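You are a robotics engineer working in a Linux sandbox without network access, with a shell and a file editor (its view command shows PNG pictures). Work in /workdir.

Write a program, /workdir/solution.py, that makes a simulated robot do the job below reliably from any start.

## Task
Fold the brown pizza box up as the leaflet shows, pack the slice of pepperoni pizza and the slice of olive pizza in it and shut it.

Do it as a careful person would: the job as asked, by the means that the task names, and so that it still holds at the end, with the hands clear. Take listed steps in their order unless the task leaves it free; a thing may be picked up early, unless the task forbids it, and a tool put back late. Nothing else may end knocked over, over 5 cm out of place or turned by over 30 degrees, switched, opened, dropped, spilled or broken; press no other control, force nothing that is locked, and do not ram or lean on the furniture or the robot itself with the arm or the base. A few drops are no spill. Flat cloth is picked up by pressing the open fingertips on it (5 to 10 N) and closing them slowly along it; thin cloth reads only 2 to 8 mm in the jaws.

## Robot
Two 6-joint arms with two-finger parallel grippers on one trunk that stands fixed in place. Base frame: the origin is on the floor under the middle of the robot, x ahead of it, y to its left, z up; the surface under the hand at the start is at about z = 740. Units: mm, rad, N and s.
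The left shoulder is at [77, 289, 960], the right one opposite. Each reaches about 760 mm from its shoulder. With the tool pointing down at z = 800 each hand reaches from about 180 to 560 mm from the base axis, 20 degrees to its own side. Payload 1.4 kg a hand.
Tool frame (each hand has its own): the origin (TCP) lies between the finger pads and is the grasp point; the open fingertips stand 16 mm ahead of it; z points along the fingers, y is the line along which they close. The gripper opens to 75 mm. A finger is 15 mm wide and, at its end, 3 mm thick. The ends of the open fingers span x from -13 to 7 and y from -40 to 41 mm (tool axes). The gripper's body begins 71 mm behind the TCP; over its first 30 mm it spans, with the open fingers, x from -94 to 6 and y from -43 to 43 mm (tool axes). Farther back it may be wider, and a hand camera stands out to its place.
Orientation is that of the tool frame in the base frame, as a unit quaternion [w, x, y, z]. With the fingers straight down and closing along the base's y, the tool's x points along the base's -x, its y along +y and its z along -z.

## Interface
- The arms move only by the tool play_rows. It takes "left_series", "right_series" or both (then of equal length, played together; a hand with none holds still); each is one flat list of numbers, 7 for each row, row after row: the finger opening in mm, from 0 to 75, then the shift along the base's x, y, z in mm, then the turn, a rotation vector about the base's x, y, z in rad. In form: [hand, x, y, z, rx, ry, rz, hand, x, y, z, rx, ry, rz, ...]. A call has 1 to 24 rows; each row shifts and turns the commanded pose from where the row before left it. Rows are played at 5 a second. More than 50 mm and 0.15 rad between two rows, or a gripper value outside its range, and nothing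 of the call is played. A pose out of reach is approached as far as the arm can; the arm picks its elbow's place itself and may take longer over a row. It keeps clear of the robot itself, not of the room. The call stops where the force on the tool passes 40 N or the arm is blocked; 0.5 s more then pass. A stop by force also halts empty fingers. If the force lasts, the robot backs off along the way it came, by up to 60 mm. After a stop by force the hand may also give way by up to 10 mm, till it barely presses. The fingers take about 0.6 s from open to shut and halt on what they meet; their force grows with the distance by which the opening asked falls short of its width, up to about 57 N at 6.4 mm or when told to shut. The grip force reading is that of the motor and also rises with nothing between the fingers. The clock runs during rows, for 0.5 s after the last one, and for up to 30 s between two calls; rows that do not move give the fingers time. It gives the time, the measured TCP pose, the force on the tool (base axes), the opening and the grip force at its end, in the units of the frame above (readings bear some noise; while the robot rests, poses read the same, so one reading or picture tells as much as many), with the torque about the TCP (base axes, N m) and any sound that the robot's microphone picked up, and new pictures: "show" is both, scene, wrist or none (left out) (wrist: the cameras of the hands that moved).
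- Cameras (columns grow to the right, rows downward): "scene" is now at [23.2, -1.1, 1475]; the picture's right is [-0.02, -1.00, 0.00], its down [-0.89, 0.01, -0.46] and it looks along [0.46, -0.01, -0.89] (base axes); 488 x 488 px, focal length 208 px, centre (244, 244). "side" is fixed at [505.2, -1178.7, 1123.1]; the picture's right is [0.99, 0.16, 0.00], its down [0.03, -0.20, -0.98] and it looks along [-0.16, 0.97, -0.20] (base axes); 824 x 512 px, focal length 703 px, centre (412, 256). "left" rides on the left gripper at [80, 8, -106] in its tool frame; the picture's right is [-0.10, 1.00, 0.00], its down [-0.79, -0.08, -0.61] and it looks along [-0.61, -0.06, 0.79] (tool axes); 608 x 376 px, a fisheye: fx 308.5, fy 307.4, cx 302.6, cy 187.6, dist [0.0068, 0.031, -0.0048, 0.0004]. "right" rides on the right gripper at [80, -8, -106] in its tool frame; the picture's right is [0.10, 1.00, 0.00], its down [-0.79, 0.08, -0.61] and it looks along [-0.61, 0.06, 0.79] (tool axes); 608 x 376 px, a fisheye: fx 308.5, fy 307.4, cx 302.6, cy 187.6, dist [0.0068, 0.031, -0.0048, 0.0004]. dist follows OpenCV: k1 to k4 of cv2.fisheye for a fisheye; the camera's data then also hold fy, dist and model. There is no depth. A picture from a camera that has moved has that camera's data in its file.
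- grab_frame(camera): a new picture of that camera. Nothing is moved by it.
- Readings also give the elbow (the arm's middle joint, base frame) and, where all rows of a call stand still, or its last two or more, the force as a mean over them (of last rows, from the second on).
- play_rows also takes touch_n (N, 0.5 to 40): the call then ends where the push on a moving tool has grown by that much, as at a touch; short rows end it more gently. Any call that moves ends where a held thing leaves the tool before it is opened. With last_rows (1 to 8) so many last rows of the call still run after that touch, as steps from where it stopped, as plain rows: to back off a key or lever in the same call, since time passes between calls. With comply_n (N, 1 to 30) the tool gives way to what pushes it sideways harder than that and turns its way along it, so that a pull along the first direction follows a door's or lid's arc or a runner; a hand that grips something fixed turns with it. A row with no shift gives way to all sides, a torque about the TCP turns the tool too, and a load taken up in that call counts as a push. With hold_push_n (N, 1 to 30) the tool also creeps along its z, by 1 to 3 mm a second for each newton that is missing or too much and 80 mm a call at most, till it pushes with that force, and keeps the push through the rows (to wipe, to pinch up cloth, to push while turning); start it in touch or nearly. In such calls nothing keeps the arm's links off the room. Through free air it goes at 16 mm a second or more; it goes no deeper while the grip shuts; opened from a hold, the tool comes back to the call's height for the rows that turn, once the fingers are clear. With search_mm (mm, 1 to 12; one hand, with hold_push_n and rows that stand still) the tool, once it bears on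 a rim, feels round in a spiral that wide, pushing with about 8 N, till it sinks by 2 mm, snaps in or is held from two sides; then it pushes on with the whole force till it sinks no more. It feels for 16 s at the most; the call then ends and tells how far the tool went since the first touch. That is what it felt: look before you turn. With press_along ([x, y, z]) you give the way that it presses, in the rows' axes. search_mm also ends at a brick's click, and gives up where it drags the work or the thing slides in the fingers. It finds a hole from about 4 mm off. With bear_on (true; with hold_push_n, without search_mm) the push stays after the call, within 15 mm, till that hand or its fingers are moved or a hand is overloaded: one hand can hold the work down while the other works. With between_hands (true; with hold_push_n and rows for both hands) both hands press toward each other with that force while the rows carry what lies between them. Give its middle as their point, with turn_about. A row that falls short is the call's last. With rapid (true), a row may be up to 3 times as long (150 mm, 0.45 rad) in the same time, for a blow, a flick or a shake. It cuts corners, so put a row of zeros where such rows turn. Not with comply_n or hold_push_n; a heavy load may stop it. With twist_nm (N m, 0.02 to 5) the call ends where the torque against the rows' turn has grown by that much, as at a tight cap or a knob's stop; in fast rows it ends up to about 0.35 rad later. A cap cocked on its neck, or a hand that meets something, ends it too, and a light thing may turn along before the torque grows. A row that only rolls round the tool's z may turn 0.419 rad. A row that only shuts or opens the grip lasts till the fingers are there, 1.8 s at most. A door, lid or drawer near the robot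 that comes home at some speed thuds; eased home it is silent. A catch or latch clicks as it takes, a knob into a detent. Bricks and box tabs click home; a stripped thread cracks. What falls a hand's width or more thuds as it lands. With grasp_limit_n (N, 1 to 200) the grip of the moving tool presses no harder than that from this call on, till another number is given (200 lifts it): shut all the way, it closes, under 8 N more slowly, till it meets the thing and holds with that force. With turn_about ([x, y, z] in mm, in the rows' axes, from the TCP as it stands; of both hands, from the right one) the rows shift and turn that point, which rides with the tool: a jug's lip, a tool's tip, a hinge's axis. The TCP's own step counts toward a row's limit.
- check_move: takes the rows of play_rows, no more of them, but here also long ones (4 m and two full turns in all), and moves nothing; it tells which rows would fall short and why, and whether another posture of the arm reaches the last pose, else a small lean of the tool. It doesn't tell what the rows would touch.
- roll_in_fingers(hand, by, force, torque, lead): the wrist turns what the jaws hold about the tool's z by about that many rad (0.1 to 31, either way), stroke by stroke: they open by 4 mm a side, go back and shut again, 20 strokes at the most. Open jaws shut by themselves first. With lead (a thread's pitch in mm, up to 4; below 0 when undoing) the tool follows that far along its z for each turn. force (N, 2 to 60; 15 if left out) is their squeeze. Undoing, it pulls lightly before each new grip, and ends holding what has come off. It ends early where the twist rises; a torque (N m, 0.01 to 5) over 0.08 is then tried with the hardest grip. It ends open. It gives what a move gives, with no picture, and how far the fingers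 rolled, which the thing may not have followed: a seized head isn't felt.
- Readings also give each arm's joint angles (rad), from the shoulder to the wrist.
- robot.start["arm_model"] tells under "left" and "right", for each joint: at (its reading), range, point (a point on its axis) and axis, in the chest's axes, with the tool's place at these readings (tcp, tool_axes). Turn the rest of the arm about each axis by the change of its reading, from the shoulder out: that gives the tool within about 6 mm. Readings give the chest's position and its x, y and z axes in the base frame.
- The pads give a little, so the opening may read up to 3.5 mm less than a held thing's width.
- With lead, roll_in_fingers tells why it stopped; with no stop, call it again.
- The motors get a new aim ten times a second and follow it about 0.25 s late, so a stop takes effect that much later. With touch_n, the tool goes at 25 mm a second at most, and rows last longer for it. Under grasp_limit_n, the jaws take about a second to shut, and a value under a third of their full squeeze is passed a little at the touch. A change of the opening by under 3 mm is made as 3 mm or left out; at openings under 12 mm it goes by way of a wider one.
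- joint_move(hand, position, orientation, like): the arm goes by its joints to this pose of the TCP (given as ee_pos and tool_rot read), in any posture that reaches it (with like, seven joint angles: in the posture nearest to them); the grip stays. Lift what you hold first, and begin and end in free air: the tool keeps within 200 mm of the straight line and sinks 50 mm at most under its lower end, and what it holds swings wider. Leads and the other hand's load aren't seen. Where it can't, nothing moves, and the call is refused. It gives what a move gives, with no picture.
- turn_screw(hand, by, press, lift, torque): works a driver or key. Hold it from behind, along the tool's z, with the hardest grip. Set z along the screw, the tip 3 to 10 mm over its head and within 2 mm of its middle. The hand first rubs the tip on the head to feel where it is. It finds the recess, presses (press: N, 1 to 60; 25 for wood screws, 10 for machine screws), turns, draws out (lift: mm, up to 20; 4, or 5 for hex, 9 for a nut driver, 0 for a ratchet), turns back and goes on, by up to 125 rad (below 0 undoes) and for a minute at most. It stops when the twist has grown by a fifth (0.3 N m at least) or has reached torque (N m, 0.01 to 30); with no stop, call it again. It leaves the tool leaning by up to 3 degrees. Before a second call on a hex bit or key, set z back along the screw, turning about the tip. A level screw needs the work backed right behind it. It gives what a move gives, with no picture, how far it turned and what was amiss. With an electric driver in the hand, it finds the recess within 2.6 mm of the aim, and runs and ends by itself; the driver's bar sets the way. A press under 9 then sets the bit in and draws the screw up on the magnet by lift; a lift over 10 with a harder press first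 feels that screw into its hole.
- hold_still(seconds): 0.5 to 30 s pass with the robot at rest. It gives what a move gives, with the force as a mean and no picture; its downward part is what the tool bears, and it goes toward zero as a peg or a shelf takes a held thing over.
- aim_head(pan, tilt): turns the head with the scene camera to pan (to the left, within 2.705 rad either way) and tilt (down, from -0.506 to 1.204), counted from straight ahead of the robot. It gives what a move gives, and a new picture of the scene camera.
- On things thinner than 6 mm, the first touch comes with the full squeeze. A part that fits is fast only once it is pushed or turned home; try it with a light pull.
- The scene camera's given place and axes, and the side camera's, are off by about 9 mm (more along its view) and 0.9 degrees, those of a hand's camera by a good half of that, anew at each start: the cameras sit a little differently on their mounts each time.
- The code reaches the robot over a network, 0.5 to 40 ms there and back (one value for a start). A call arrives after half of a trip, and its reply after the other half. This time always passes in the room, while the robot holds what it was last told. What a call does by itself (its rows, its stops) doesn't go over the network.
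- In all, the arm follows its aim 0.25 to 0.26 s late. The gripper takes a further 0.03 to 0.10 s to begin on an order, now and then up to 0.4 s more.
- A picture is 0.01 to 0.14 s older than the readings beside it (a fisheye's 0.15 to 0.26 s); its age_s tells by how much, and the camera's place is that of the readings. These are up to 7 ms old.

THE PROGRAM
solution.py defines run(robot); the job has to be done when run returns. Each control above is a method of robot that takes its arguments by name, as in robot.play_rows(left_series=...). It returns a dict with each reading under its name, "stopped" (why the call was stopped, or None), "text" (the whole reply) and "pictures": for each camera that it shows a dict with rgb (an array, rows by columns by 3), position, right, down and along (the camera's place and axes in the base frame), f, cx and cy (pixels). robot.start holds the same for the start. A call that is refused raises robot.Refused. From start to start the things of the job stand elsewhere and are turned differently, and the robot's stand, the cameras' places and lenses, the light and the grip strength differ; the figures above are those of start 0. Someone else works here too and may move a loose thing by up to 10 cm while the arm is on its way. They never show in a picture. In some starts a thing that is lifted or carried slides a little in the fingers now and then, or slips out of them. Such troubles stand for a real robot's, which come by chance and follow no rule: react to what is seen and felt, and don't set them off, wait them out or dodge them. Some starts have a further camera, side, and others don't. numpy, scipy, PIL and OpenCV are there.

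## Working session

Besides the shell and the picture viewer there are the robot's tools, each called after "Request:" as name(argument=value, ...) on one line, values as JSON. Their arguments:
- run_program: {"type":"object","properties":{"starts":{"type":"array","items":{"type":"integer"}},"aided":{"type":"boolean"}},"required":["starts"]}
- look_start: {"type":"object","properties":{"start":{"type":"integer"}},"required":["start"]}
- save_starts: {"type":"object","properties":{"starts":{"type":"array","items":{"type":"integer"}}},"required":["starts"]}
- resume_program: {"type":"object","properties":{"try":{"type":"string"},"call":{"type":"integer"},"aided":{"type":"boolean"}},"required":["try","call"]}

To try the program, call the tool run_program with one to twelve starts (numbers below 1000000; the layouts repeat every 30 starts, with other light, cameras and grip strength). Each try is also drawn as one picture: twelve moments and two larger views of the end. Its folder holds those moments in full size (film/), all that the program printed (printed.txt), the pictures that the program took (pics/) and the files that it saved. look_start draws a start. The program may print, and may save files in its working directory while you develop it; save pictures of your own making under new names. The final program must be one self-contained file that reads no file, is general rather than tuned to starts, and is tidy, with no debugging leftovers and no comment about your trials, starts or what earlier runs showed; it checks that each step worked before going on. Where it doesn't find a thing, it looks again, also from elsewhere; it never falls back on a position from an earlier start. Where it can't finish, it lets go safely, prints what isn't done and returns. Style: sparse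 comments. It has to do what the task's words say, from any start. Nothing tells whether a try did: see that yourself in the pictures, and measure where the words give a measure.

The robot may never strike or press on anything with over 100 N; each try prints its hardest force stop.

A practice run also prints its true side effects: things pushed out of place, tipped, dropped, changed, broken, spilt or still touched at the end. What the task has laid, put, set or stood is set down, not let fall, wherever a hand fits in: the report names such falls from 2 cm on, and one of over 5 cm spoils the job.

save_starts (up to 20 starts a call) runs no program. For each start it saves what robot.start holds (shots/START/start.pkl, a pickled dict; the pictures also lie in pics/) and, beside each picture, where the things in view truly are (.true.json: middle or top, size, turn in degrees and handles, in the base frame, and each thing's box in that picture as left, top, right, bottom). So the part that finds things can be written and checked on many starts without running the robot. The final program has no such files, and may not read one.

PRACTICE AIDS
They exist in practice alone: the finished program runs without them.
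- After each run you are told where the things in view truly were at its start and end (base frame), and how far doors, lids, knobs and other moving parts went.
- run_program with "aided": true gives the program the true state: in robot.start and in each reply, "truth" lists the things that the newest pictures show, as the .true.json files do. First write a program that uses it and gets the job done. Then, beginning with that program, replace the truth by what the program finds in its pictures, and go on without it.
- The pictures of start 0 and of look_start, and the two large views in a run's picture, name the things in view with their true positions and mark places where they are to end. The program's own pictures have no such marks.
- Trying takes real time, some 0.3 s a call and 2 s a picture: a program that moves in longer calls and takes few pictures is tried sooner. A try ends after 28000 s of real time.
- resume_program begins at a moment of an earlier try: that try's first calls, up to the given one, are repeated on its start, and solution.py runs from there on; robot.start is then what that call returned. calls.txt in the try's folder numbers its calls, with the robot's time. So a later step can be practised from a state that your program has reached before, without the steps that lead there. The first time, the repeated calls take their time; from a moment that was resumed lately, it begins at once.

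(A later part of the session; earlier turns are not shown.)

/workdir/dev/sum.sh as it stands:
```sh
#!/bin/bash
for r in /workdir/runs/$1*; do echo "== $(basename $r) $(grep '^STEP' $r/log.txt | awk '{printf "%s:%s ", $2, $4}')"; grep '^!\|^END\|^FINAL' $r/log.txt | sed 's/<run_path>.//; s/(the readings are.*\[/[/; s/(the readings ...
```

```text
truly, at the start (base frame, mm): brown pizza box middle [394.0, 239.0, 741.0], turned 26.0 degrees; slice of pepperoni pizza middle [422.0, -131.0, 761.0], turned -159.0 degrees; brown pizza box inside top [394.0, 241.0, 743.0], turned 26.0 degrees; slice of olive pizza middle [513.0, -75.0, 761.0], turned 23.0 degrees; brown pizza box left side middle [295.0, 191.0, 741.0], turned to 0.0 degrees (shut 90.0, open 0.0); brown pizza box left front ear middle [346.0, 85.0, 741.0], turned to -0.0 degrees (shut 90.0, open 0.0); brown pizza box left back ear middle [244.0, 294.0, 741.0], turned to 0.0 degrees (shut 90.0, open 0.0); brown pizza box front wall middle [445.0, 135.0, 741.0], turned to -0.0 degrees (shut 90.0, open 0.0); brown pizza box wall top middle [457.0, 110.0, 741.0], turned to -0.0 degrees (shut 90.0, open 0.0); brown pizza box inner wall middle [469.0, 86.0, 741.0], turned to 0.0 degrees (shut 90.0, open 0.0); brown pizza box back wall middle [344.0, 343.0, 741.0], turned to -0.0 degrees (shut 90.0, open 0.0); brown pizza box right side middle [494.0, 288.0, 741.0], turned to -0.0 degrees (shut 90.0, open 0.0); brown pizza box right front ear middle [545.0, 182.0, 741.0], turned to -0.0 degrees (shut 90.0, open 0.0); brown pizza box left lid wing middle [203.0, 401.0, 741.0], turned to 0.0 degrees (shut 90.0, open 0.0); brown pizza box right back ear middle [443.0, 391.0, 741.0], turned to 0.0 degrees (shut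 90.0, open 0.0); brown pizza box lid middle [295.0, 442.0, 741.0], turned to -0.0 degrees (shut 90.0, open 0.0)
truly, at the end (base frame, mm): brown pizza box middle [356.0, 94.0, 741.0], turned 13.0 degrees; slice of pepperoni pizza middle [328.0, 79.0, 752.0], turned -135.0 degrees; brown pizza box inside top [355.0, 95.0, 743.0], turned 13.0 degrees; slice of olive pizza middle [384.0, 110.0, 752.0], turned 43.0 degrees; brown pizza box back wall middle [335.0, 184.0, 766.0], turned to 87.5 degrees (shut 90.0, open 0.0); brown pizza box left back ear middle [277.0, 166.0, 766.0], turned to 89.5 degrees (shut 90.0, open 0.0); brown pizza box right back ear middle [394.0, 194.0, 766.0], turned to 89.5 degrees (shut 90.0, open 0.0); brown pizza box lid middle [354.0, 101.0, 786.0], turned to 94.7 degrees (shut 90.0, open 0.0)
truly, parts that move: brown pizza box left side turns from 90 (shut) to 0 (open) degrees: 0 at the start, 0 to 129 on the way, 89.6 at the end; brown pizza box left front ear turns from 90 (shut) to 0 (open) degrees: -0 at the start, -0 to 172 on the way, 89.6 at the end; brown pizza box left back ear turns from 90 (shut) to 0 (open) degrees: 0 at the start, 0 to 172 on the way, 89.5 at the end; brown pizza box front wall turns from 90 (shut) to 0 (open) degrees: -0 at the start, -0.4 to 91.4 on the way, 89.4 at the end; brown pizza box wall top turns from 90 (shut) to 0 (open) degrees: -0 at the start, -0.2 to 98.2 on the way, 89.5 at the end; brown pizza box inner wall turns from 90 (shut) to 0 (open) degrees: 0 at the start, 0 to 101.2 on the way, 89.6 at the end; brown pizza box back wall turns from 90 (shut) to 0 (open) degrees: -0 at the start, -0.6 to 90.5 on the way, 87.5 at the end; brown pizza box right side turns from 90 (shut) to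 0 (open) degrees: -0 at the start, -0 to 139 on the way, 89.6 at the end

start 111: the program ran to its end; ended at 1606 s after 744 calls; force stops 0; side effects: none; picture: runs/092_start111/film.png
truly, at the start (base frame, mm): brown pizza box middle [496.0, 246.0, 741.0], turned -15.0 degrees; slice of pepperoni pizza middle [424.0, -86.0, 761.0], turned 162.0 degrees; brown pizza box inside top [497.0, 248.0, 743.0], turned -15.0 degrees; slice of olive pizza middle [530.0, -100.0, 761.0], turned -16.0 degrees; brown pizza box left lid wing middle [458.0, 494.0, 741.0], turned to 0.0 degrees (shut 90.0, open 0.0); brown pizza box left back ear middle [419.0, 386.0, 741.0], turned to 0.0 degrees (shut 90.0, open 0.0); brown pizza box lid middle [554.0, 465.0, 741.0], turned to 0.0 degrees (shut 90.0, open 0.0); brown pizza box lid flap middle [582.0, 567.0, 741.0], turned to 0.0 degrees (shut 90.0, open 0.0); brown pizza box left side middle [389.0, 275.0, 741.0], turned to 0.0 degrees (shut 90.0, open 0.0); brown pizza box back wall middle [526.0, 358.0, 741.0], turned to -0.0 degrees (shut 90.0, open 0.0); wooden serving board middle [477.0, -93.0, 746.0], turned -98.0 degrees
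truly, at the end (base frame, mm): brown pizza box middle [361.0, 113.0, 741.0], turned 2.0 degrees; slice of pepperoni pizza middle [359.0, 81.0, 752.0], turned 62.0 degrees; brown pizza box inside top [360.0, 114.0, 743.0], turned 2.0 degrees; slice of olive pizza middle [405.0, 123.0, 752.0], turned 34.0 degrees; brown pizza box left back ear middle [297.0, 199.0, 766.0], turned to 89.4 degrees (shut 90.0, open 0.0); brown pizza box back wall middle [357.0, 205.0, 766.0], turned to 87.5 degrees (shut 90.0, open 0.0); brown pizza box right back ear middle [417.0, 204.0, 766.0], turned to 89.4 degrees (shut 90.0, open 0.0); brown pizza box left lid wing middle [279.0, 114.0, 767.0], turned to 92.9 degrees (shut 90.0, open 0.0); brown pizza box lid middle [360.0, 120.0, 786.0], turned to 94.7 degrees (shut 90.0, open 0.0); brown pizza box left side middle [274.0, 109.0, 766.0], turned to 89.6 degrees (shut 90.0, open 0.0)
truly, parts that move: brown pizza box left lid wing turns from 90 (shut) to 0 (open) degrees: 0 at the start, 0 to 172 on the way, 92.9 at the end; brown pizza box left back ear turns from 90 (shut) to 0 (open) degrees: 0 at the start, -0.8 to 172 on the way, 89.4 at the end; brown pizza box lid turns from 90 (shut) to 0 (open) degrees: 0 at the start, -11.1 to 94.7 on the way, 94.7 at the end; brown pizza box lid flap turns from 90 (shut) to 0 (open) degrees: 0 at the start, 0 to 110.6 on the way, 85 at the end; brown pizza box left side turns from 90 (shut) to 0 (open) degrees: 0 at the start, 0 to 134.6 on the way, 89.6 at the end; brown pizza box back wall turns from 90 (shut) to 0 (open) degrees: -0 at the start, -0.9 to 90.5 on the way, 87.5 at the end; brown pizza box left front ear turns from 90 (shut) to 0 (open) degrees: -0 at the start, -0.8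 to 166.1 on the way, 89.6 at the end; brown pizza box front wall turns from 90 (shut) to 0 (open) degrees: -0 at the start, -0 to 90.7 on the way, 89.4 at the end

start 112: the program ran to its end; ended at 1575 s after 731 calls; force stops 0; side effects: none; picture: runs/092_start112/film.png
truly, at the start (base frame, mm): brown pizza box middle [331.0, 124.0, 741.0], turned 3.0 degrees; slice of pepperoni pizza middle [505.0, -343.0, 761.0], turned -105.0 degrees; brown pizza box inside top [330.0, 125.0, 743.0], turned 3.0 degrees; slice of olive pizza middle [513.0, -236.0, 761.0], turned 77.0 degrees; brown pizza box left front ear middle [225.0, 1.0, 741.0], turned to -0.0 degrees (shut 90.0, open 0.0); brown pizza box front wall middle [336.0, 8.0, 741.0], turned to -0.0 degrees (shut 90.0, open 0.0); brown pizza box left side middle [220.0, 119.0, 741.0], turned to 0.0 degrees (shut 90.0, open 0.0); brown pizza box wall top middle [337.0, -19.0, 741.0], turned to -0.0 degrees (shut 90.0, open 0.0); brown pizza box inner wall middle [338.0, -46.0, 741.0], turned to 0.0 degrees (shut 90.0, open 0.0); brown pizza box right front ear middle [446.0, 11.0, 741.0], turned to -0.0 degrees (shut 90.0, open 0.0); brown pizza box right side middle [441.0, 129.0, 741.0], turned to 0.0 degrees (shut 90.0, open 0.0); brown pizza box left back ear middle [215.0, 234.0, 741.0], turned to 0.0 degrees (shut 90.0, open 0.0); brown pizza box back wall middle [325.0, 239.0, 741.0], turned to -0.0 degrees (shut 90.0, open 0.0); brown pizza box right back ear middle [436.0, 244.0, 741.0], turned to 0.0 degrees (shut 90.0, open 0.0); brown pizza box left lid wing middle [219.0, 348.0, 741.0], turned to 0.0 degrees (shut 90.0, open 0.0); brown pizza box lid middle [320.0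, 350.0, 741.0], turned to 0.0 degrees (shut 90.0, open 0.0)
truly, at the end (base frame, mm): brown pizza box middle [374.0, 55.0, 741.0], turned -4.0 degrees; slice of pepperoni pizza middle [379.0, 24.0, 752.0], turned -93.0 degrees; brown pizza box inside top [374.0, 57.0, 743.0], turned -4.0 degrees; slice of olive pizza middle [371.0, 86.0, 752.0], turned 87.0 degrees; brown pizza box left back ear middle [320.0, 147.0, 766.0], turned to 89.5 degrees (shut 90.0, open 0.0); wooden serving board middle [509.0, -290.0, 746.0], turned -5.0 degrees; brown pizza box back wall middle [380.0, 148.0, 766.0], turned to 87.5 degrees (shut 90.0, open 0.0)
truly, parts that move: brown pizza box left front ear turns from 90 (shut) to 0 (open) degrees: -0 at the start, -2.7 to 172 on the way, 89.6 at the end; brown pizza box front wall turns from 90 (shut) to 0 (open) degrees: -0 at the start, -0 to 91 on the way, 89.4 at the end; brown pizza box left side turns from 90 (shut) to 0 (open) degrees: 0 at the start, 0 to 135.8 on the way, 89.6 at the end; brown pizza box wall top turns from 90 (shut) to 0 (open) degrees: -0 at the start, -0.3 to 97.9 on the way, 89.4 at the end; brown pizza box inner wall turns from 90 (shut) to 0 (open) degrees: 0 at the start, 0 to 109.4 on the way, 89.7 at the end; brown pizza box right front ear turns from 90 (shut) to 0 (open) degrees: -0 at the start, -6.5 to 171.3 on the way, 89.6 at the end; brown pizza box right side turns from 90 (shut) to 0 (open) degrees: 0 at the start, 0 to 138 on the way, 90.6 at the end; brown pizza box left back ear turns from 90 (shut) to 0 (open) degrees: 0 at the start, -2.7 to 171.9 on the way, 89.5 at the end

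start 116: the program ran to its end; ended at 1597 s after 758 calls; force stops 0; side effects: none; picture: runs/092_start116/film.png
truly, at the start (base frame, mm): brown pizza box middle [371.0, 134.0, 741.0], turned -3.0 degrees; slice of pepperoni pizza middle [511.0, -207.0, 761.0], turned -36.0 degrees; brown pizza box inside top [371.0, 135.0, 743.0], turned -3.0 degrees; slice of olive pizza middle [414.0, -161.0, 761.0], turned 146.0 degrees; brown pizza box left lid wing middle [281.0, 367.0, 741.0], turned to 0.0 degrees (shut 90.0, open 0.0); brown pizza box lid flap middle [386.0, 465.0, 741.0], turned to 0.0 degrees (shut 90.0, open 0.0); brown pizza box lid middle [382.0, 360.0, 741.0], turned to 0.0 degrees (shut 90.0, open 0.0); brown pizza box left back ear middle [266.0, 254.0, 741.0], turned to 0.0 degrees (shut 90.0, open 0.0); brown pizza box back wall middle [377.0, 249.0, 741.0], turned to -0.0 degrees (shut 90.0, open 0.0); brown pizza box right lid wing middle [482.0, 358.0, 741.0], turned to 0.0 degrees (shut 90.0, open 0.0); brown pizza box right back ear middle [487.0, 244.0, 741.0], turned to 0.0 degrees (shut 90.0, open 0.0); brown pizza box left side middle [261.0, 139.0, 741.0], turned to 0.0 degrees (shut 90.0, open 0.0); wooden serving board middle [462.0, -184.0, 746.0], turned 64.0 degrees
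truly, at the end (base frame, mm): brown pizza box middle [326.0, 97.0, 741.0], turned 10.0 degrees; slice of pepperoni pizza middle [362.0, 111.0, 752.0], turned 41.0 degrees; brown pizza box inside top [325.0, 98.0, 743.0], turned 10.0 degrees; slice of olive pizza middle [295.0, 85.0, 752.0], turned -138.0 degrees; brown pizza box back wall middle [309.0, 188.0, 766.0], turned to 87.5 degrees (shut 90.0, open 0.0); brown pizza box left back ear middle [251.0, 173.0, 766.0], turned to 89.5 degrees (shut 90.0, open 0.0); brown pizza box right back ear middle [369.0, 194.0, 766.0], turned to 89.4 degrees (shut 90.0, open 0.0); wooden serving board middle [462.0, -184.0, 746.0], turned 64.0 degrees; brown pizza box lid middle [324.0, 104.0, 786.0], turned to 94.7 degrees (shut 90.0, open 0.0)
truly, parts that move: brown pizza box left lid wing turns from 90 (shut) to 0 (open) degrees: 0 at the start, 0 to 172 on the way, 91.6 at the end; brown pizza box lid flap turns from 90 (shut) to 0 (open) degrees: 0 at the start, 0 to 101.8 on the way, 85 at the end; brown pizza box lid turns from 90 (shut) to 0 (open) degrees: 0 at the start, -5.8 to 94.7 on the way, 94.7 at the end; brown pizza box left back ear turns from 90 (shut) to 0 (open) degrees: 0 at the start, -2 to 172 on the way, 89.5 at the end; brown pizza box back wall turns from 90 (shut) to 0 (open) degrees: -0 at the start, -0.6 to 90.5 on the way, 87.5 at the end; brown pizza box right lid wing turns from 90 (shut) to 0 (open) degrees: 0 at the start, 0 to 172 on the way, 90 at the end; brown pizza box right back ear turns from 90 (shut) to 0 (open) degrees: 0 at the start, -1.6 to 171.2 on the way, 89.4 at the end; brown pizza box left side turns from 90 (shut) to 0 (open) degrees: 0 at the start, 0 to 135.5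 on the way, 89.6 at the end

start 117: the program ran to its end; ended at 1567 s after 732 calls; force stops 0; side effects: none; picture: runs/092_start117/film.png
truly, at the start (base frame, mm): brown pizza box middle [375.0, 116.0, 741.0], turned 14.0 degrees; slice of pepperoni pizza middle [649.0, -202.0, 761.0], turned 0.0 degrees; brown pizza box inside top [375.0, 118.0, 743.0], turned 14.0 degrees; slice of olive pizza middle [544.0, -220.0, 761.0], turned -178.0 degrees; brown pizza box back wall middle [348.0, 229.0, 741.0], turned to -0.0 degrees (shut 90.0, open 0.0); brown pizza box left side middle [268.0, 90.0, 741.0], turned to 0.0 degrees (shut 90.0, open 0.0); brown pizza box right side middle [483.0, 142.0, 741.0], turned to 0.0 degrees (shut 90.0, open 0.0); brown pizza box left back ear middle [241.0, 202.0, 741.0], turned to 0.0 degrees (shut 90.0, open 0.0); brown pizza box right back ear middle [455.0, 254.0, 741.0], turned to 0.0 degrees (shut 90.0, open 0.0); brown pizza box front wall middle [402.0, 4.0, 741.0], turned to -0.0 degrees (shut 90.0, open 0.0); brown pizza box lid middle [322.0, 336.0, 741.0], turned to 0.0 degrees (shut 90.0, open 0.0); brown pizza box wall top middle [409.0, -23.0, 741.0], turned to -0.0 degrees (shut 90.0, open 0.0); brown pizza box left front ear middle [295.0, -24.0, 741.0], turned to -0.0 degrees (shut 90.0, open 0.0); brown pizza box right front ear middle [510.0, 28.0, 741.0], turned to -0.0 degrees (shut 90.0, open 0.0); brown pizza box inner wall middle [415.0, -49.0, 741.0], turned to 0.0 degrees (shut 90.0, open 0.0); brown pizza box left lid wing middle [223.0, 315.0, 741.0], turned to 0.0 degrees (shut 90.0, open 0.0)
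truly, at the end (base frame, mm): brown pizza box middle [392.0, 87.0, 741.0], turned 9.0 degrees; slice of pepperoni pizza middle [426.0, 104.0, 752.0], turned 39.0 degrees; brown pizza box inside top [391.0, 88.0, 743.0], turned 9.0 degrees; slice of olive pizza middle [389.0, 53.0, 752.0], turned 71.0 degrees; brown pizza box left back ear middle [318.0, 164.0, 766.0], turned to 89.5 degrees (shut 90.0, open 0.0); brown pizza box back wall middle [377.0, 178.0, 766.0], turned to 87.5 degrees (shut 90.0, open 0.0); brown pizza box right back ear middle [436.0, 184.0, 766.0], turned to 89.5 degrees (shut 90.0, open 0.0)
truly, parts that move: brown pizza box back wall turns from 90 (shut) to 0 (open) degrees: -0 at the start, -0.7 to 90.5 on the way, 87.5 at the end; brown pizza box left side turns from 90 (shut) to 0 (open) degrees: 0 at the start, 0 to 139 on the way, 89.6 at the end; brown pizza box right side turns from 90 (shut) to 0 (open) degrees: 0 at the start, 0 to 139 on the way, 89.6 at the end; brown pizza box left back ear turns from 90 (shut) to 0 (open) degrees: 0 at the start, -8.8 to 172 on the way, 89.5 at the end; brown pizza box right back ear turns from 90 (shut) to 0 (open) degrees: 0 at the start, -8.6 to 172 on the way, 89.5 at the end; brown pizza box front wall turns from 90 (shut) to 0 (open) degrees: -0 at the start, -0 to 90.8 on the way, 89.4 at the end; brown pizza box lid turns from 90 (shut) to 0 (open) degrees: 0 at the start, -5.9 to 94.7 on the way, 94.7 at the end; brown pizza box wall top turns from 90 (shut) to 0 (open) degrees: -0 at the start, -0.2 to 97.8 on the way, 90.4 at the end

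start 119: the program ran to its end; ended at 1586 s after 755 calls; force stops 0; side effects: none; picture: runs/092_start119/film.png
truly, at the start (base frame, mm): brown pizza box middle [416.0, 128.0, 741.0], turned 34.0 degrees; slice of pepperoni pizza middle [379.0, -212.0, 761.0], turned 155.0 degrees; brown pizza box inside top [415.0, 129.0, 743.0], turned 34.0 degrees; slice of olive pizza middle [482.0, -239.0, 761.0], turned -23.0 degrees; brown pizza box left side middle [324.0, 66.0, 741.0], turned to 0.0 degrees (shut 90.0, open 0.0); brown pizza box left back ear middle [260.0, 161.0, 741.0], turned to 0.0 degrees (shut 90.0, open 0.0); brown pizza box back wall middle [351.0, 224.0, 741.0], turned to -0.0 degrees (shut 90.0, open 0.0); brown pizza box left front ear middle [391.0, -31.0, 741.0], turned to -0.0 degrees (shut 90.0, open 0.0); wooden serving board middle [430.0, -225.0, 746.0], turned -105.0 degrees; brown pizza box left lid wing middle [204.0, 261.0, 741.0], turned to 0.0 degrees (shut 90.0, open 0.0); brown pizza box front wall middle [481.0, 32.0, 741.0], turned to -0.0 degrees (shut 90.0, open 0.0); brown pizza box lid middle [289.0, 315.0, 741.0], turned to 0.0 degrees (shut 90.0, open 0.0); brown pizza box right side middle [507.0, 190.0, 741.0], turned to 0.0 degrees (shut 90.0, open 0.0); brown pizza box right back ear middle [443.0, 285.0, 741.0], turned to 0.0 degrees (shut 90.0, open 0.0); brown pizza box wall top middle [496.0, 9.0, 741.0], turned to -0.0 degrees (shut 90.0, open 0.0); brown pizza box inner wall middle [512.0, -13.0, 741.0], turned to 0.0 degrees (shut 90.0, open 0.0)
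truly, at the end (base frame, mm): brown pizza box middle [368.0, 74.0, 741.0], turned -2.0 degrees; slice of pepperoni pizza middle [362.0, 43.0, 752.0], turned 58.0 degrees; brown pizza box inside top [368.0, 75.0, 743.0], turned -2.0 degrees; slice of olive pizza middle [373.0, 115.0, 752.0], turned -121.0 degrees; brown pizza box left back ear middle [312.0, 164.0, 766.0], turned to 89.5 degrees (shut 90.0, open 0.0); brown pizza box back wall middle [371.0, 166.0, 766.0], turned to 87.5 degrees (shut 90.0, open 0.0); wooden serving board middle [430.0, -225.0, 746.0], turned -105.0 degrees; brown pizza box right back ear middle [430.0, 160.0, 765.0], turned to 89.4 degrees (shut 90.0, open 0.0)
truly, parts that move: brown pizza box left side turns from 90 (shut) to 0 (open) degrees: 0 at the start, 0 to 138.5 on the way, 89.6 at the end; brown pizza box left back ear turns from 90 (shut) to 0 (open) degrees: 0 at the start, -7 to 172 on the way, 89.5 at the end; brown pizza box back wall turns from 90 (shut) to 0 (open) degrees: -0 at the start, -0.6 to 90.5 on the way, 87.5 at the end; brown pizza box left front ear turns from 90 (shut) to 0 (open) degrees: -0 at the start, -7 to 172 on the way, 89.6 at the end; brown pizza box left lid wing turns from 90 (shut) to 0 (open) degrees: 0 at the start, 0 to 172 on the way, 92.1 at the end; brown pizza box front wall turns from 90 (shut) to 0 (open) degrees: -0 at the start, -0 to 90.8 on the way, 89.4 at the end; brown pizza box lid turns from 90 (shut) to 0 (open) degrees: 0 at the start, -7.8 to 94.7 on the way, 94.7 at the end; brown pizza box right side turns from 90 (shut) to 0 (open) degrees: 0 at the start, 0 to 139.2 on the way, 90.5 at the end
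```

```bash
cd /workdir && dev/sum.sh 092 120 8 | cut -c1-200 | sed 's/^\(== [^ ]*\).*/\1/'
```

```text
== 092_start110
! 346 row 24 (right hand): the held thing left the tool
! 349 row 24 (right hand): the held thing left the tool
! 353 row 11 (right hand): the held thing left the tool
! 359 heard click, click
END done 669 1435.5
FINAL s+=91 fe+=90 be+=90 s-=90 fe-=90 be-=89 front=90 top=89 inner=90 w+=91 w-=93 flap=85 back=88 lid=95
== 092_start111
! 343 row 4 (right hand): the held thing left the tool
! 346 row 12 (right hand): the held thing left the tool
! 349 row 12 (right hand): the held thing left the tool
! 352 row 12 (right hand): the held thing left the tool
! 356 row 7 (right hand): the held thing left the tool
! 359 row 12 (right hand): the held thing left the tool
END done 743 1605.8
FINAL s+=89 fe+=90 be+=89 s-=90 fe-=90 be-=89 front=90 top=91 inner=88 w+=90 w-=93 flap=85 back=88 lid=95
== 092_start112
! 368 row 24 (right hand): the held thing left the tool
! 371 row 12 (right hand): the held thing left the tool
! 374 row 12 (right hand): the held thing left the tool
! 377 row 12 (right hand): the held thing left the tool
! 381 row 7 (right hand): the held thing left the tool
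! 384 row 16 (right hand): the held thing left the tool
END done 730 1575.4
FINAL s+=90 fe+=90 be+=90 s-=88 fe-=91 be-=90 front=89 top=90 inner=90 w+=90 w-=93 flap=85 back=88 lid=95
== 092_start113
! 387 row 4 (right hand): the held thing left the tool
! 390 row 13 (right hand): the held thing left the tool
! 393 row 15 (right hand): the held thing left the tool
! 400 heard click, click
END done 771 1704.3
FINAL s+=90 fe+=90 be+=89 s-=90 fe-=90 be-=90 front=91 top=90 inner=89 w+=90 w-=94 flap=86 back=88 lid=94
== 092_start114
! 397 row 4 (right hand): the held thing left the tool
! 400 row 16 (right hand): the held thing left the tool
! 403 row 12 (right hand): the held thing left the tool
! 407 row 7 (right hand): the held thing left the tool
! 413 heard click, click
! 586 FAILED the box can't be made out pack:2387 prepare:2752 prepare:1988 carry:2755 carry:1996 pinch:2021 look:1878
END done 787 1676.2
FINAL s+=90 fe+=89 be+=90 s-=90 fe-=90 be-=90 front=90 top=90 inner=90 w+=90 w-=93 flap=86 back=88 lid=95
== 092_start115
! 432 row 24 (right hand): the held thing left the tool
! 435 row 12 (right hand): the held thing left the tool
! 438 row 11 (right hand): the held thing left the tool
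! 441 row 13 (right hand): the held thing left the tool
! 445 row 7 (right hand): the held thing left the tool
! 448 row 11 (right hand): the held thing left the tool
END done 794 1631.8
FINAL s+=91 fe+=89 be+=89 s-=90 fe-=90 be-=90 front=90 top=89 inner=90 w+=91 w-=93 flap=85 back=88 lid=95
== 092_start116
! 369 row 8 (right hand): the held thing left the tool
! 376 heard click, click
! 593 row 8 (right hand): the held thing left the tool
! 595 FAILED row 8 (right hand): the held thing left pack:2387 serve:2414 visit:1213 travel:1200 play:2703 play:1135
END done 757 1596.7
FINAL s+=90 fe+=89 be+=89 s-=88 fe-=91 be-=90 front=90 top=90 inner=89 w+=90 w-=92 flap=85 back=88 lid=95
== 092_start117
! 50 MOVED leaflet [668.3 176.4   0.2] [665.4 162.7   0.2]
! 336 row 24 (right hand): the held thing left the tool
! 339 row 12 (right hand): the held thing left the tool
! 342 row 16 (right hand): the held thing left the tool
! 346 row 7 (right hand): the held thing left the tool
! 349 row 11 (right hand): the held thing left the tool
END done 731 1567.3
FINAL s+=90 fe+=90 be+=90 s-=90 fe-=91 be-=90 front=91 top=90 inner=89 w+=91 w-=92 flap=86 back=88 lid=94
== 092_start118
! 437 row 24 (right hand): the held thing left the tool
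! 440 row 16 (right hand): the held thing left the tool
! 443 row 12 (right hand): the held thing left the tool
! 447 row 11 (right hand): the held thing left the tool
! 450 row 11 (right hand): the held thing left the tool
! 454 heard click, click
END done 835 1772.8
FINAL s+=90 fe+=90 be+=90 s-=88 fe-=90 be-=90 front=90 top=90 inner=90 w+=90 w-=92 flap=86 back=88 lid=95
== 092_start119
! 380 row 8 (right hand): the held thing left the tool
! 383 row 14 (right hand): the held thing left the tool
! 389 heard click, click
END done 754 1585.7
FINAL s+=90 fe+=90 be+=89 s-=88 fe-=90 be-=90 front=90 top=90 inner=89 w+=90 w-=93 flap=85 back=88 lid=94
== 092_start129
! 384 row 20 (right hand): the held thing left the tool
! 391 heard click, click
END done 745 1665.0
FINAL s+=90 fe+=90 be+=89 s-=90 fe-=90 be-=90 front=90 top=89 inner=90 w+=90 w-=92 flap=86 back=88 lid=94
== 092_start131
! 407 row 24 (right hand): the held thing left the tool
! 410 row 12 (right hand): the held thing left the tool
! 413 row 12 (right hand): the held thing left the tool
! 416 row 20 (right hand): the held thing left the tool
! 423 heard click, click
END done 743 1538.1
FINAL s+=90 fe+=89 be+=89 s-=90 fe-=90 be-=90 front=90 top=90 inner=89 w+=90 w-=93 flap=85 back=88 lid=95
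```

View /workdir/runs/092_start117/film.png

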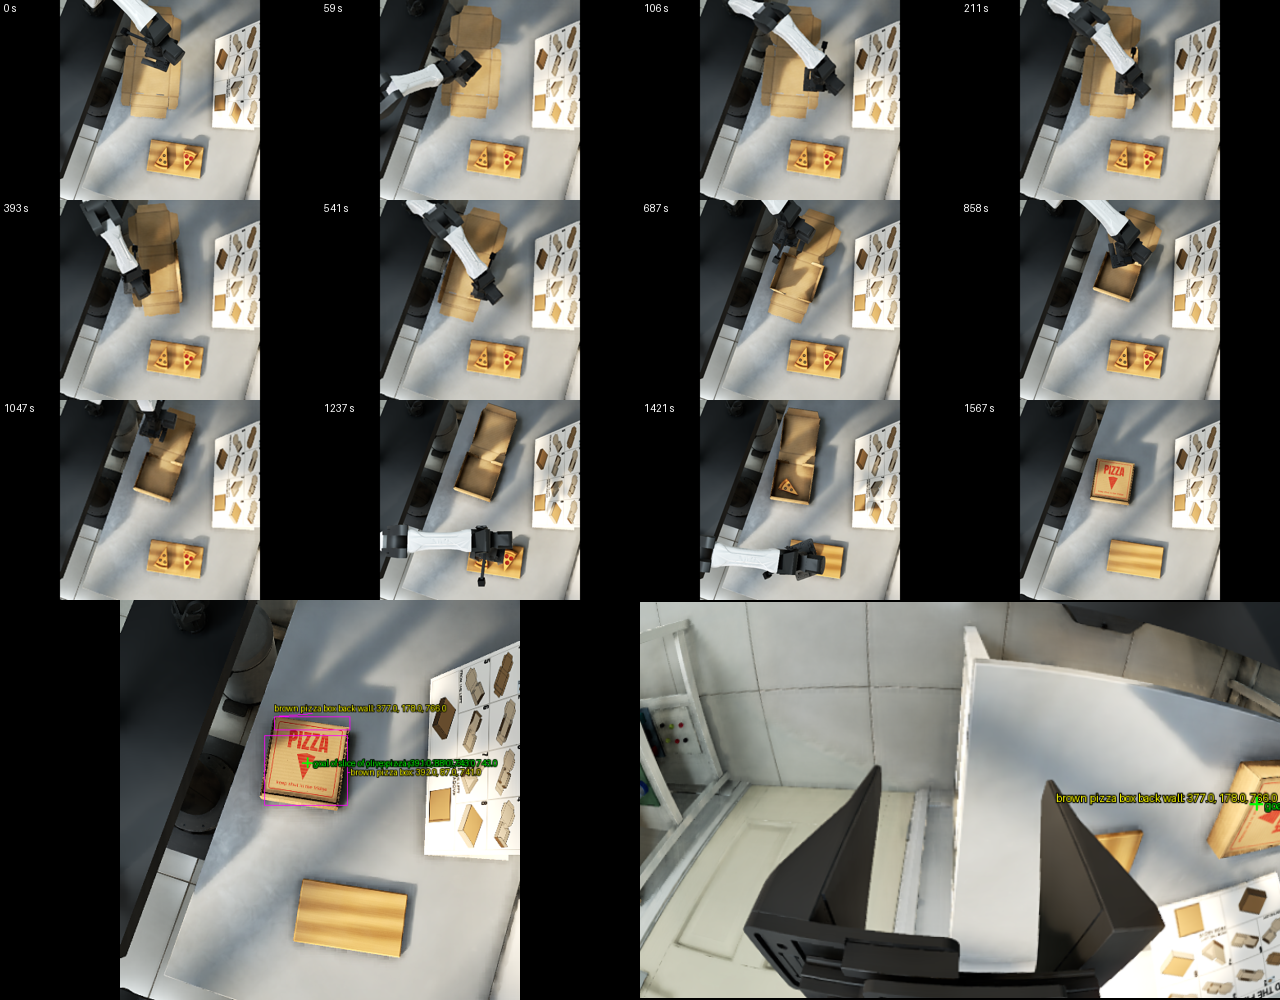

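```bash
cd /workdir && cat src/a_geo.py src/b_arm.py src/z_run.py
```

```text
import re
from collections import namedtuple
from contextlib import contextmanager, suppress
from functools import cached_property
from itertools import product

import cv2
import numpy as np
from scipy.ndimage import gaussian_filter
from scipy.optimize import least_squares
from scipy.spatial.transform import Rotation

TABLE = 740.0
CARD = 2.8
TIP = 16.0
EAR_FOLD = 168
JOINTS = [0, 1, 3, 4, 5, 6]
X, Y, Z = np.eye(3)
DOWN = np.diag([-1.0, 1.0, -1.0])
rad, deg, norm = np.radians, np.degrees, np.linalg.norm


class Failed(Exception):
    pass


class OutOfReach(Failed):
    pass


TROUBLES = Failed, ValueError, LookupError, ArithmeticError, cv2.error


def vec(*values):
    return np.array(values, float)


def unit(v):
    return v / (norm(v, axis=-1, keepdims=True) + 1e-12)


def cross(a, b):
    a, b = np.asarray(a), np.asarray(b)
    return a[..., [1, 2, 0]] * b[..., [2, 0, 1]] - a[..., [2, 0, 1]] * b[..., [1, 2, 0]]


def dot(a, b):
    return (a * b).sum(-1)


def turn(axis, angle):
    x, y, z = axis
    k = np.array([[0, -z, y], [z, 0, -x], [-y, x, 0.0]])
    return np.eye(3) + np.sin(angle) * k + (1 - np.cos(angle)) * k @ k


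def rot_exp(v):
    angle = norm(v)
    return turn(v / angle, angle) if angle > 1e-12 else np.eye(3)


def rot_log(r):
    v = vec(r[2, 1] - r[1, 2], r[0, 2] - r[2, 0], r[1, 0] - r[0, 1]) / 2
    s, c = norm(v), (np.trace(r) - 1) / 2
    if c < -0.99:
        return Rotation.from_matrix(r).as_rotvec()
    return v if s < 1e-9 else v * np.arctan2(s, c) / s


def wrap(angle):
    return (angle + np.pi) % (2 * np.pi) - np.pi


def slope(radial, angle):
    return radial * np.sin(angle)[..., None] + Z * np.cos(angle)[..., None]


class Chain:
    """Nominal kinematics of one arm for stacks of poses; the end frame is at the fingertips."""

    UPPER, FORE, CRANK, WRIST = 264.0, 252.2, 0.2402, vec(-44.1, 0, -182.3)
    # Balls that cover the hand: place in the tool frame, radius, and the finger they ride on.
    HAND = np.array([[x, side * y, z, radius, side * rides] for x, y, z, radius, rides in [
        (0, 1, -6, 7, 1), (-14, 6, -45, 20, 1), (1, 53, -76, 12, 0), (-89, 53, -76, 12, 0),
        (-44, 38, -85, 26, 0), (-70, 0, -85, 26, 0), (-18, 0, -85, 26, 0), (-44, 0, -130, 30, 0),
        (45, 0, -135, 10, 0), (87, 0, -139, 20, 0), (-44, 0, -182, 36, 0)]
        for side in ((1, -1) if y else (1,))], float)
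    RADII = np.r_[HAND[:, 3], 37, 52, 43, 43, 43, 45, 45, 43, 43]

    def __init__(self, start, side):
        model = start["arm_model"][side]
        points = np.array(model["point"]) + start["chest position"]
        self.low, self.high = np.array(model["range"])[JOINTS].T
        self.sign, self.foot = 1 if side == "left" else -1, vec(*points[0, :2], points[1, 2])

    def frames(self, q):
        swing, lift, bend, nod, tilt, roll = np.moveaxis(q, -1, 0)
        radial = np.stack([np.cos(swing), -self.sign * np.sin(swing), 0 * swing], -1)
        across, pitch = cross(Z, radial), lift + bend + nod
        shoulder = self.foot + 20 * radial
        elbow = shoulder + self.UPPER * slope(radial, lift)
        knuckle = elbow + self.FORE * slope(radial, lift + bend - self.CRANK)
        way, out = slope(radial, pitch), slope(radial, pitch - np.pi / 2)
        z = way * np.sin(tilt)[..., None] - self.sign * across * np.cos(tilt)[..., None]
        x = self.sign * cross(z, out) * np.sin(roll)[..., None] - out * np.cos(roll)[..., None]
        r, wrist, zero = np.stack([x, cross(z, x), z], -1), knuckle + 74 * way, 0 * z
        points = np.stack([self.foot + zero, shoulder, elbow, knuckle, wrist, wrist], -2)
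        axes = np.stack([zero - self.sign * Z, across, across, across,
                         self.sign * out, -self.sign * z], -2)
        return wrist - r @ self.WRIST, r, points, axes

    def pose(self, q):
        return self.frames(q)[:2]

    def torques(self, q, push):
        p, _, points, axes = self.frames(q)
        return dot(axes, cross(p[..., None, :] - points, push[..., None, :3]) + push[..., None, 3:])

    def balls(self, q, opening):
        p, r, points, axes = self.frames(q)
        hand = self.HAND[:, :3] + np.multiply.outer(opening, self.HAND[:, 4:] * Y / 2)
        shoulder, elbow, knuckle, wrist = (points[..., i, :] for i in (1, 2, 3, 4))
        fore = 0.944 * (elbow - knuckle) + 0.231 * cross(axes[..., 2, :], elbow - knuckle)
        arm = [wrist + 64 * self.sign * axes[..., 4, :]]
        arm += [knuckle + fore * t for t in np.linspace(0, 1, 5)]
        arm += [elbow + (shoulder - elbow) * t for t in (0, 0.25, 0.5)]
        return np.concatenate([p[..., None, :] + hand @ r.swapaxes(-1, -2), np.stack(arm, -2)], -2)

    def solve(self, p, r):
        """Joint angles, and the reach (mm) that is left."""
        wrist = p + r @ self.WRIST
        radial, z = unit((wrist - self.foot) * vec(1, 1, 0)), r[..., 2]
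        pitch = np.arctan2(dot(z, radial), z[..., 2]) % (2 * np.pi)
        out = slope(radial, pitch - np.pi / 2)
        span = wrist - 74 * slope(radial, pitch) - self.foot - 20 * radial
        length, upper, fore = norm(span, axis=-1), self.UPPER, self.FORE
        bend = np.arccos(np.clip((length ** 2 - upper ** 2 - fore ** 2) / (2 * upper * fore), -1, 0.97))
        lift = (np.arctan2(dot(span, radial), span[..., 2])
                - np.arctan2(fore * np.sin(bend), upper + fore * np.cos(bend)))
        bend = bend + self.CRANK
        q = [-self.sign * np.arctan2(radial[..., 1], radial[..., 0]), lift, bend,
             pitch - lift - bend, np.arccos(np.clip(self.sign * dot(z, cross(radial, Z)), -1, 1)),
             self.sign * np.arctan2(dot(r[..., 0], cross(z, out)), -dot(r[..., 0], out))]
        return np.stack(q, -1), upper + fore - length


class View:
    """One picture with its lens and its camera's pose."""

    def __init__(self, picture, name):
        self.name, self.rgb = name, np.asarray(picture["rgb"])
        self.p = vec(*picture["position"])
        axes = np.array([picture["right"], picture["down"], picture["along"]], float)
        self.r = Rotation.from_matrix(axes.T).as_matrix()
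        self.given = self.p, self.r
        self.focal = vec(picture["f"], picture.get("fy", picture["f"]))
        self.centre = vec(picture["cx"], picture["cy"]) - 0.5
        self.fisheye = picture.get("model") == "fisheye"
        self.dist = np.r_[np.ravel(picture.get("dist", [])), np.zeros(5)]
        self.smooth = cv2.GaussianBlur(self.rgb.astype("f4"), (0, 0), 0.7)
        self.warmth, self.light = self.smooth[..., 0] - self.smooth[..., 2], self.smooth.mean(2)
        self.free = np.ones(self.rgb.shape[:2], "u1")

    @cached_property
    def tint(self):
        """Above 0 for card and wood, below 0 for other things, 0 where it is too dark to tell."""
        red, blue = self.smooth[..., 0], self.smooth[..., 2]
        warm = self.warmth / (red + blue + 10)
        plain = min(np.percentile(warm[red >= min(60, red.max())], 12), 0.12)
        tint = (warm - plain - np.interp(red, [235, 255], [0.15, 0.08])) / 0.06
        return np.where((red > 60) | (tint > 0.9), tint, 0) * self.free

    @cached_property
    def green(self):
        return np.log(self.smooth[..., 1] + 10)

    @cached_property
    def redness(self):
        """About 1 for baked dough, 0 for card and paler things."""
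        red = np.log(self.smooth[..., 0] + 10) - self.green
        return np.clip(5 * (red - np.percentile(red[self.brown == self.brown.max()], 30)), 0, 1)

    @cached_property
    def brown(self):
        return np.clip(self.tint, -1, 1)

    @cached_property
    def solid(self):
        """Like brown, but 0 along the borders of the card."""
        return np.minimum(self.brown, np.maximum(cv2.erode(self.brown, np.ones((7, 7), "u1")), 0))

    def bend(self, angle):
        return angle * np.polyval([*self.dist[3::-1], 1], angle * angle)

    def pixel(self, points):
        c = (points - self.p) @ self.r
        if self.fisheye:
            radius = np.hypot(c[..., 0], c[..., 1]) + 1e-9
            flat = c[..., :2] * (self.bend(np.arctan2(radius, c[..., 2])) / radius)[..., None]
        else:
            flat = c[..., :2] / np.maximum(c[..., 2:], 1e-3)
        return flat * self.focal + self.centre

    def ray(self, pixels):
        flat = (np.asarray(pixels, float) - self.centre) / self.focal
        radius = norm(flat, axis=-1, keepdims=True) + 1e-9
        angles = np.linspace(0, 1.6, 400)
        angle = np.interp(radius, self.bend(angles), angles) if self.fisheye else np.arctan(radius)
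        return np.concatenate([flat / radius * np.sin(angle), np.cos(angle)], -1) @ self.r.T

    def ground(self, pixels, height):
        ray = self.ray(pixels)
        return self.p + ray * (height - self.p[2]) / np.minimum(ray[..., 2:], -1e-3)

    def inside(self, pixels, border=3):
        rows, cols = self.rgb.shape[:2]
        return ((pixels >= border) & (pixels <= vec(cols, rows) - 1 - border)).all(-1)

    def pick(self, image, points, outside=0.0):
        pixels = self.pixel(points)
        inside = self.inside(pixels, 0)
        index = np.round(pixels * inside[..., None]).astype(int)
        return np.where(inside, image[index[..., 1], index[..., 0]], outside)

    def paint(self, image, points, value):
        points = points[unit(points - self.p) @ self.r[:, 2] > 0.1]
        if len(points):
            cv2.fillConvexPoly(image, cv2.convexHull(np.int32(self.pixel(points) + 0.5)), value)


def mirrored(half):
    return half + [(-x, y) for x, y in half[::-1]]


def cut_panels():
    """name: parent, a point on the crease, the way out from it, outline (flat, anticlockwise)."""
    panels = {
        "base": (None, (0, 0), (0, 0), mirrored([(86.5, -91.5), (86.5, 91.5)])),
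        "front": ("base", (0, -91.5), (0, -1), mirrored([(88, -139.7), (88, -91.5)])),
        "top": ("front", (0, -139.7), (0, -1), mirrored([(84, -146.5), (84, -139.7)])),
        "inner": ("top", (0, -146.5), (0, -1), mirrored(
            [(30, -191), (32, -193.7), (64, -193.7), (65.5, -191), (81.7, -191), (84, -146.5)])),
        "back": ("base", (0, 91.5), (0, 1), mirrored([(86.3, 91.5), (86.3, 139.7)])),
        "lid": ("back", (0, 139.7), (0, 1), mirrored([(82, 139.7), (82, 312.8)])),
        "flap": ("lid", (0, 312.8), (0, 1), mirrored([(78, 312.8), (66, 353.5)])),
    }
    paired = {
        "side": ("base", (86.5, 0), (1, 0),
                 [(86.5, -88.3), (134.7, -88.3), (134.7, 88.3), (86.5, 88.3)]),
        "front ear": ("side", (111, -88.3), (0, -1),
                      [(90, -146.5), (124, -146.5), (133, -129), (133, -88.3), (90, -88.3)]),
        "back ear": ("side", (111, 88.3), (0, 1),
                     [(89.7, 88.3), (132.7, 88.3), (132.7, 124.5), (123.5, 144), (89.7, 144)]),
        "wing": ("lid", (82, 238), (1, 0),
                 [(82, 146.5), (90, 148.3), (100, 154), (107, 162.5), (113, 172), (122, 191),
                  (122, 290.5), (82, 306.4)]),
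    }
    for sign in (1, -1):
        for name, (parent, point, out, outline) in paired.items():
            panels[name, sign] = (
                (parent, sign) if parent in paired else parent,
                (sign * point[0], point[1]), (sign * out[0], out[1]),
                [(sign * x, y) for x, y in outline[::sign]])
    return {name: (parent, vec(*point, 0), vec(*out, 0), np.c_[outline, np.zeros(len(outline))])
            for name, (parent, point, out, outline) in panels.items()}


PANELS = cut_panels()
HINGES = list(PANELS)[1:]


def panel_frames(place, angles):
    """Each panel's frame; with no place, in the box's own frame."""
    frames = {"base": (np.zeros(3), np.eye(3)) if place is None else
              (vec(place[0], place[1], TABLE + CARD / 2), turn(Z, place[2]))}
    for name, angle in zip(HINGES, angles):
        parent, point, out, _ = PANELS[name]
        p, r = frames[parent]
        own = r @ turn(cross(out, Z), angle)
        frames[name] = p + r @ point - own @ point, own
    return frames
LINK_MASS = vec(1.47, 0.98, 0.47, 0.40, 0.75)
STIFFNESS = vec(80, 80, 80, 10, 10, 10) * 1e3
JOINT_MARGIN = vec(0.1, 0.1, 0.1, 0.08, 0.1, 0.06)
HOME = vec(0.4, 0.7, 1.5, 0.9, 1.57, 0.0)


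class Arm:
    """One arm: its error model, its planned rows, and the pose that it was last told."""

    # Joint offsets, joint gains, backlash, shift of the base, shift and turn of the camera.
    MEAN = np.r_[np.zeros(12), vec(-3, -1, 0, -1, 0, -1.5) / 1e3, np.zeros(9)]
    SPREAD = np.r_[vec(20, 25, 25, 45, 45, 50) / 1e3, np.full(6, 0.01), np.full(6, 0.0012),
                   2, 2, 4, np.full(3, 6.0), np.full(3, 0.009)]

    def __init__(self, start, side):
        self.side, self.sign = side, 1 if side == "left" else -1
        self.chain = Chain(start, side)
        self.errors = self.MEAN.copy()
        self.read(start)
        self.told = self.chain.pose(self.q)
        self.q_told, self.q_plan = self.q.copy(), self.q.copy()
        self.drift, self.trail, self.rows = np.zeros(6), np.zeros((2, 6)), []
        self.opening, self.push, self.aside, self.load = 75.0, np.zeros(6), np.zeros(3), None
        view = View(start["pictures"][side], side)
        w, x, y, z = start[side + "_tool_rot"]
        r = Rotation.from_quat([x, y, z, w]).as_matrix()
        self.mount = r.T @ (view.p - start[side + "_ee_pos"]) - TIP * Z, r.T @ view.r

    def read(self, reply):
        self.q = np.array(reply[self.side + "_joint angles"])[JOINTS]
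        self.width = reply[self.side + "_width"]
        self.force = vec(*reply.get(self.side + "_mean force", reply[self.side + "_force"]))

    def true_joints(self, q, errors):
        return q + errors[:6] + errors[6:12] * (q - HOME) + errors[12:18] * self.drift

    def pose(self, q=None, errors=None):
        errors = self.errors if errors is None else errors
        p, r = self.chain.pose(self.true_joints(self.q if q is None else q, errors))
        return p + errors[18:21], r

    def lag(self):
        return self.pose(self.q_plan)[0] - self.pose()[0]

    def balls(self, q, opening=None):
        opening = self.opening if opening is None else opening
        return self.chain.balls(self.true_joints(q, self.errors), opening) + self.errors[18:21]

    def camera(self, q=None, errors=None):
        errors = self.errors if errors is None else errors
        p, r = self.pose(q, errors)
        return p + r @ (self.mount[0] + errors[21:24]), r @ rot_exp(errors[24:]) @ self.mount[1]

    def solve(self, p, r):
        """Joint readings for stacked true poses, and the room (rad) to the nearest limit."""
        e, chain = self.errors, self.chain
        q, spare = chain.solve(p - e[18:21], r)
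        q = (q - self.true_joints(np.zeros(6), e)) / (1 + e[6:12])
        room = np.minimum(q - chain.low, chain.high - q) - JOINT_MARGIN
        return q, np.minimum(room.min(-1), (spare - 6) / 100)

    def dead_band(self, q):
        """How far each joint trails its aim through friction."""
        p, r, points, axes = self.chain.frames(q)
        centres = np.vstack([(points[1:4] + points[2:5]) / 2, points[5], p + r @ vec(-35, 0, -100)])
        load = abs(LINK_MASS @ cross(centres - points[1], 9.81e-3 * Z) @ axes[1])
        return vec(5, 3 + 2.1 * load, 15, 13, 10, 9) / 1e3

    def lead(self, q):
        band = self.dead_band(q) + np.where(self.drift > 0, *self.trail)
        return self.drift * band + self.chain.torques(q, self.push) / STIFFNESS

    def last_aim(self):
        return self.rows[-1][0] if self.rows else self.q_told

    def add_aim(self, aim):
        aim = np.clip(aim, self.chain.low + 0.03, self.chain.high - 0.03)
        last = self.last_aim()
        (p0, r0), (p1, r1) = self.chain.pose(last), self.chain.pose(aim)
        count = int(max(norm(p1 - p0) / 45, norm(rot_log(r1 @ r0.T)) / 0.135)) + 1
        self.rows += [(last + (aim - last) * (i + 1) / count, self.opening) for i in range(count)]

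    def add(self, q):
        self.drift = np.clip(self.drift + (q - self.q_plan) / 0.002, -1, 1)
        self.q_plan = q
        self.add_aim(q + self.lead(q))

    def line(self, p=None, r=None, opening=None, push=None, step=30.0, rows=1):
        """Plan a straight move of the fingertips; push is the force to press with at its end."""
        p0, r0 = self.pose(self.q_plan)
        p, r = p0 if p is None else p, r0 if r is None else r
        spin = rot_log(r @ r0.T)
        pushes = self.push, self.push if push is None else np.r_[push, 0, 0, 0][:6]
        openings = self.opening, self.opening if opening is None else opening
        harder = norm(pushes[1][:3]) - norm(pushes[0][:3])
        count = int(np.ceil(max(rows, norm(p - p0) / step, norm(spin) / 0.11, harder / 3)))
        for t in np.arange(1, count + 1) / count:
            self.push = pushes[0] + (pushes[1] - pushes[0]) * t
            self.opening = openings[0] + (openings[1] - openings[0]) * t
            q, room = self.solve(p0 + (p - p0) * t, rot_exp(spin * t) @ r0)
            if room < -0.25:
                raise Failed(f"a pose is out of the {self.side} arm's reach")
            self.add(q)

    def shift(self, by, **options):
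        self.line(self.pose(self.q_plan)[0] + by, **options)

    def withdraw(self, distance, opening=None):
        """Stop pressing, open, and draw the fingers back along themselves."""
        self.line(push=np.zeros(3), rows=2)
        if opening is not None:
            self.grip(opening)
        self.shift(-distance * self.pose(self.q_plan)[1][:, 2], step=15)

    def retreat(self):
        """Let go and draw back as far as the arm can, along the fingers and then upward."""
        with suppress(Failed):
            self.withdraw(30, min(75, self.width + 25) if self.width > 1.5 else None)
        with suppress(Failed):
            self.shift(45 * Z, step=15)

    def grip(self, opening, rows=3):
        self.opening = opening
        self.wait(rows)

    def wait(self, rows):
        self.rows += [(self.last_aim(), self.opening)] * rows

    def trim(self):
        """Learn from what the joints still lack, and plan a row that takes it up."""
        error = self.q_plan - self.q
        self.trail += np.array([self.drift > 0.9, self.drift < -0.9]) * error * self.drift
        self.trail = np.clip(self.trail, -0.4 * self.dead_band(self.q), 0.6 * self.dead_band(self.q))
        self.drift = np.where(np.abs(error) > 0.003, np.sign(error), self.drift)
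        self.add_aim(self.q_plan + self.lead(self.q_plan))

    def series(self, count):
        self.wait(max(0, count - len(self.rows)))
        values = []
        for self.q_told, opening in self.rows[:count]:
            p, r = self.chain.pose(self.q_told)
            p = p + self.aside
            shift = p - TIP * r[:, 2] - self.told[0] + TIP * self.told[1][:, 2]
            values += [np.clip(opening, 0, 75), *shift, *rot_log(r @ self.told[1].T)]
            self.told = p, r
        del self.rows[:count]
        return [float(v) for v in values]

    def resume(self, rows):
        """Go on with these rows from where a stop has left the arm."""
        aim, opening = rows[0]
        self.rows = [(q, opening) for q in np.linspace(self.q_told, aim, 9)[1:]] + rows[1:]

    def forget_plan(self):
        self.rows, self.push, self.drift, self.aside = [], np.zeros(6), np.zeros(6), np.zeros(3)
        self.q_plan = self.q.copy()
def run(robot):
    job = Job(robot)
    steps = list(job.steps())
    while steps and job.achieve(*steps[0][1:]):
        del steps[0]
    job.finish()
    if steps:
        print("Not done:", "; ".join(dict.fromkeys(step[0] for step in steps)))
    else:
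        print("The box is folded, packed and shut.")
```

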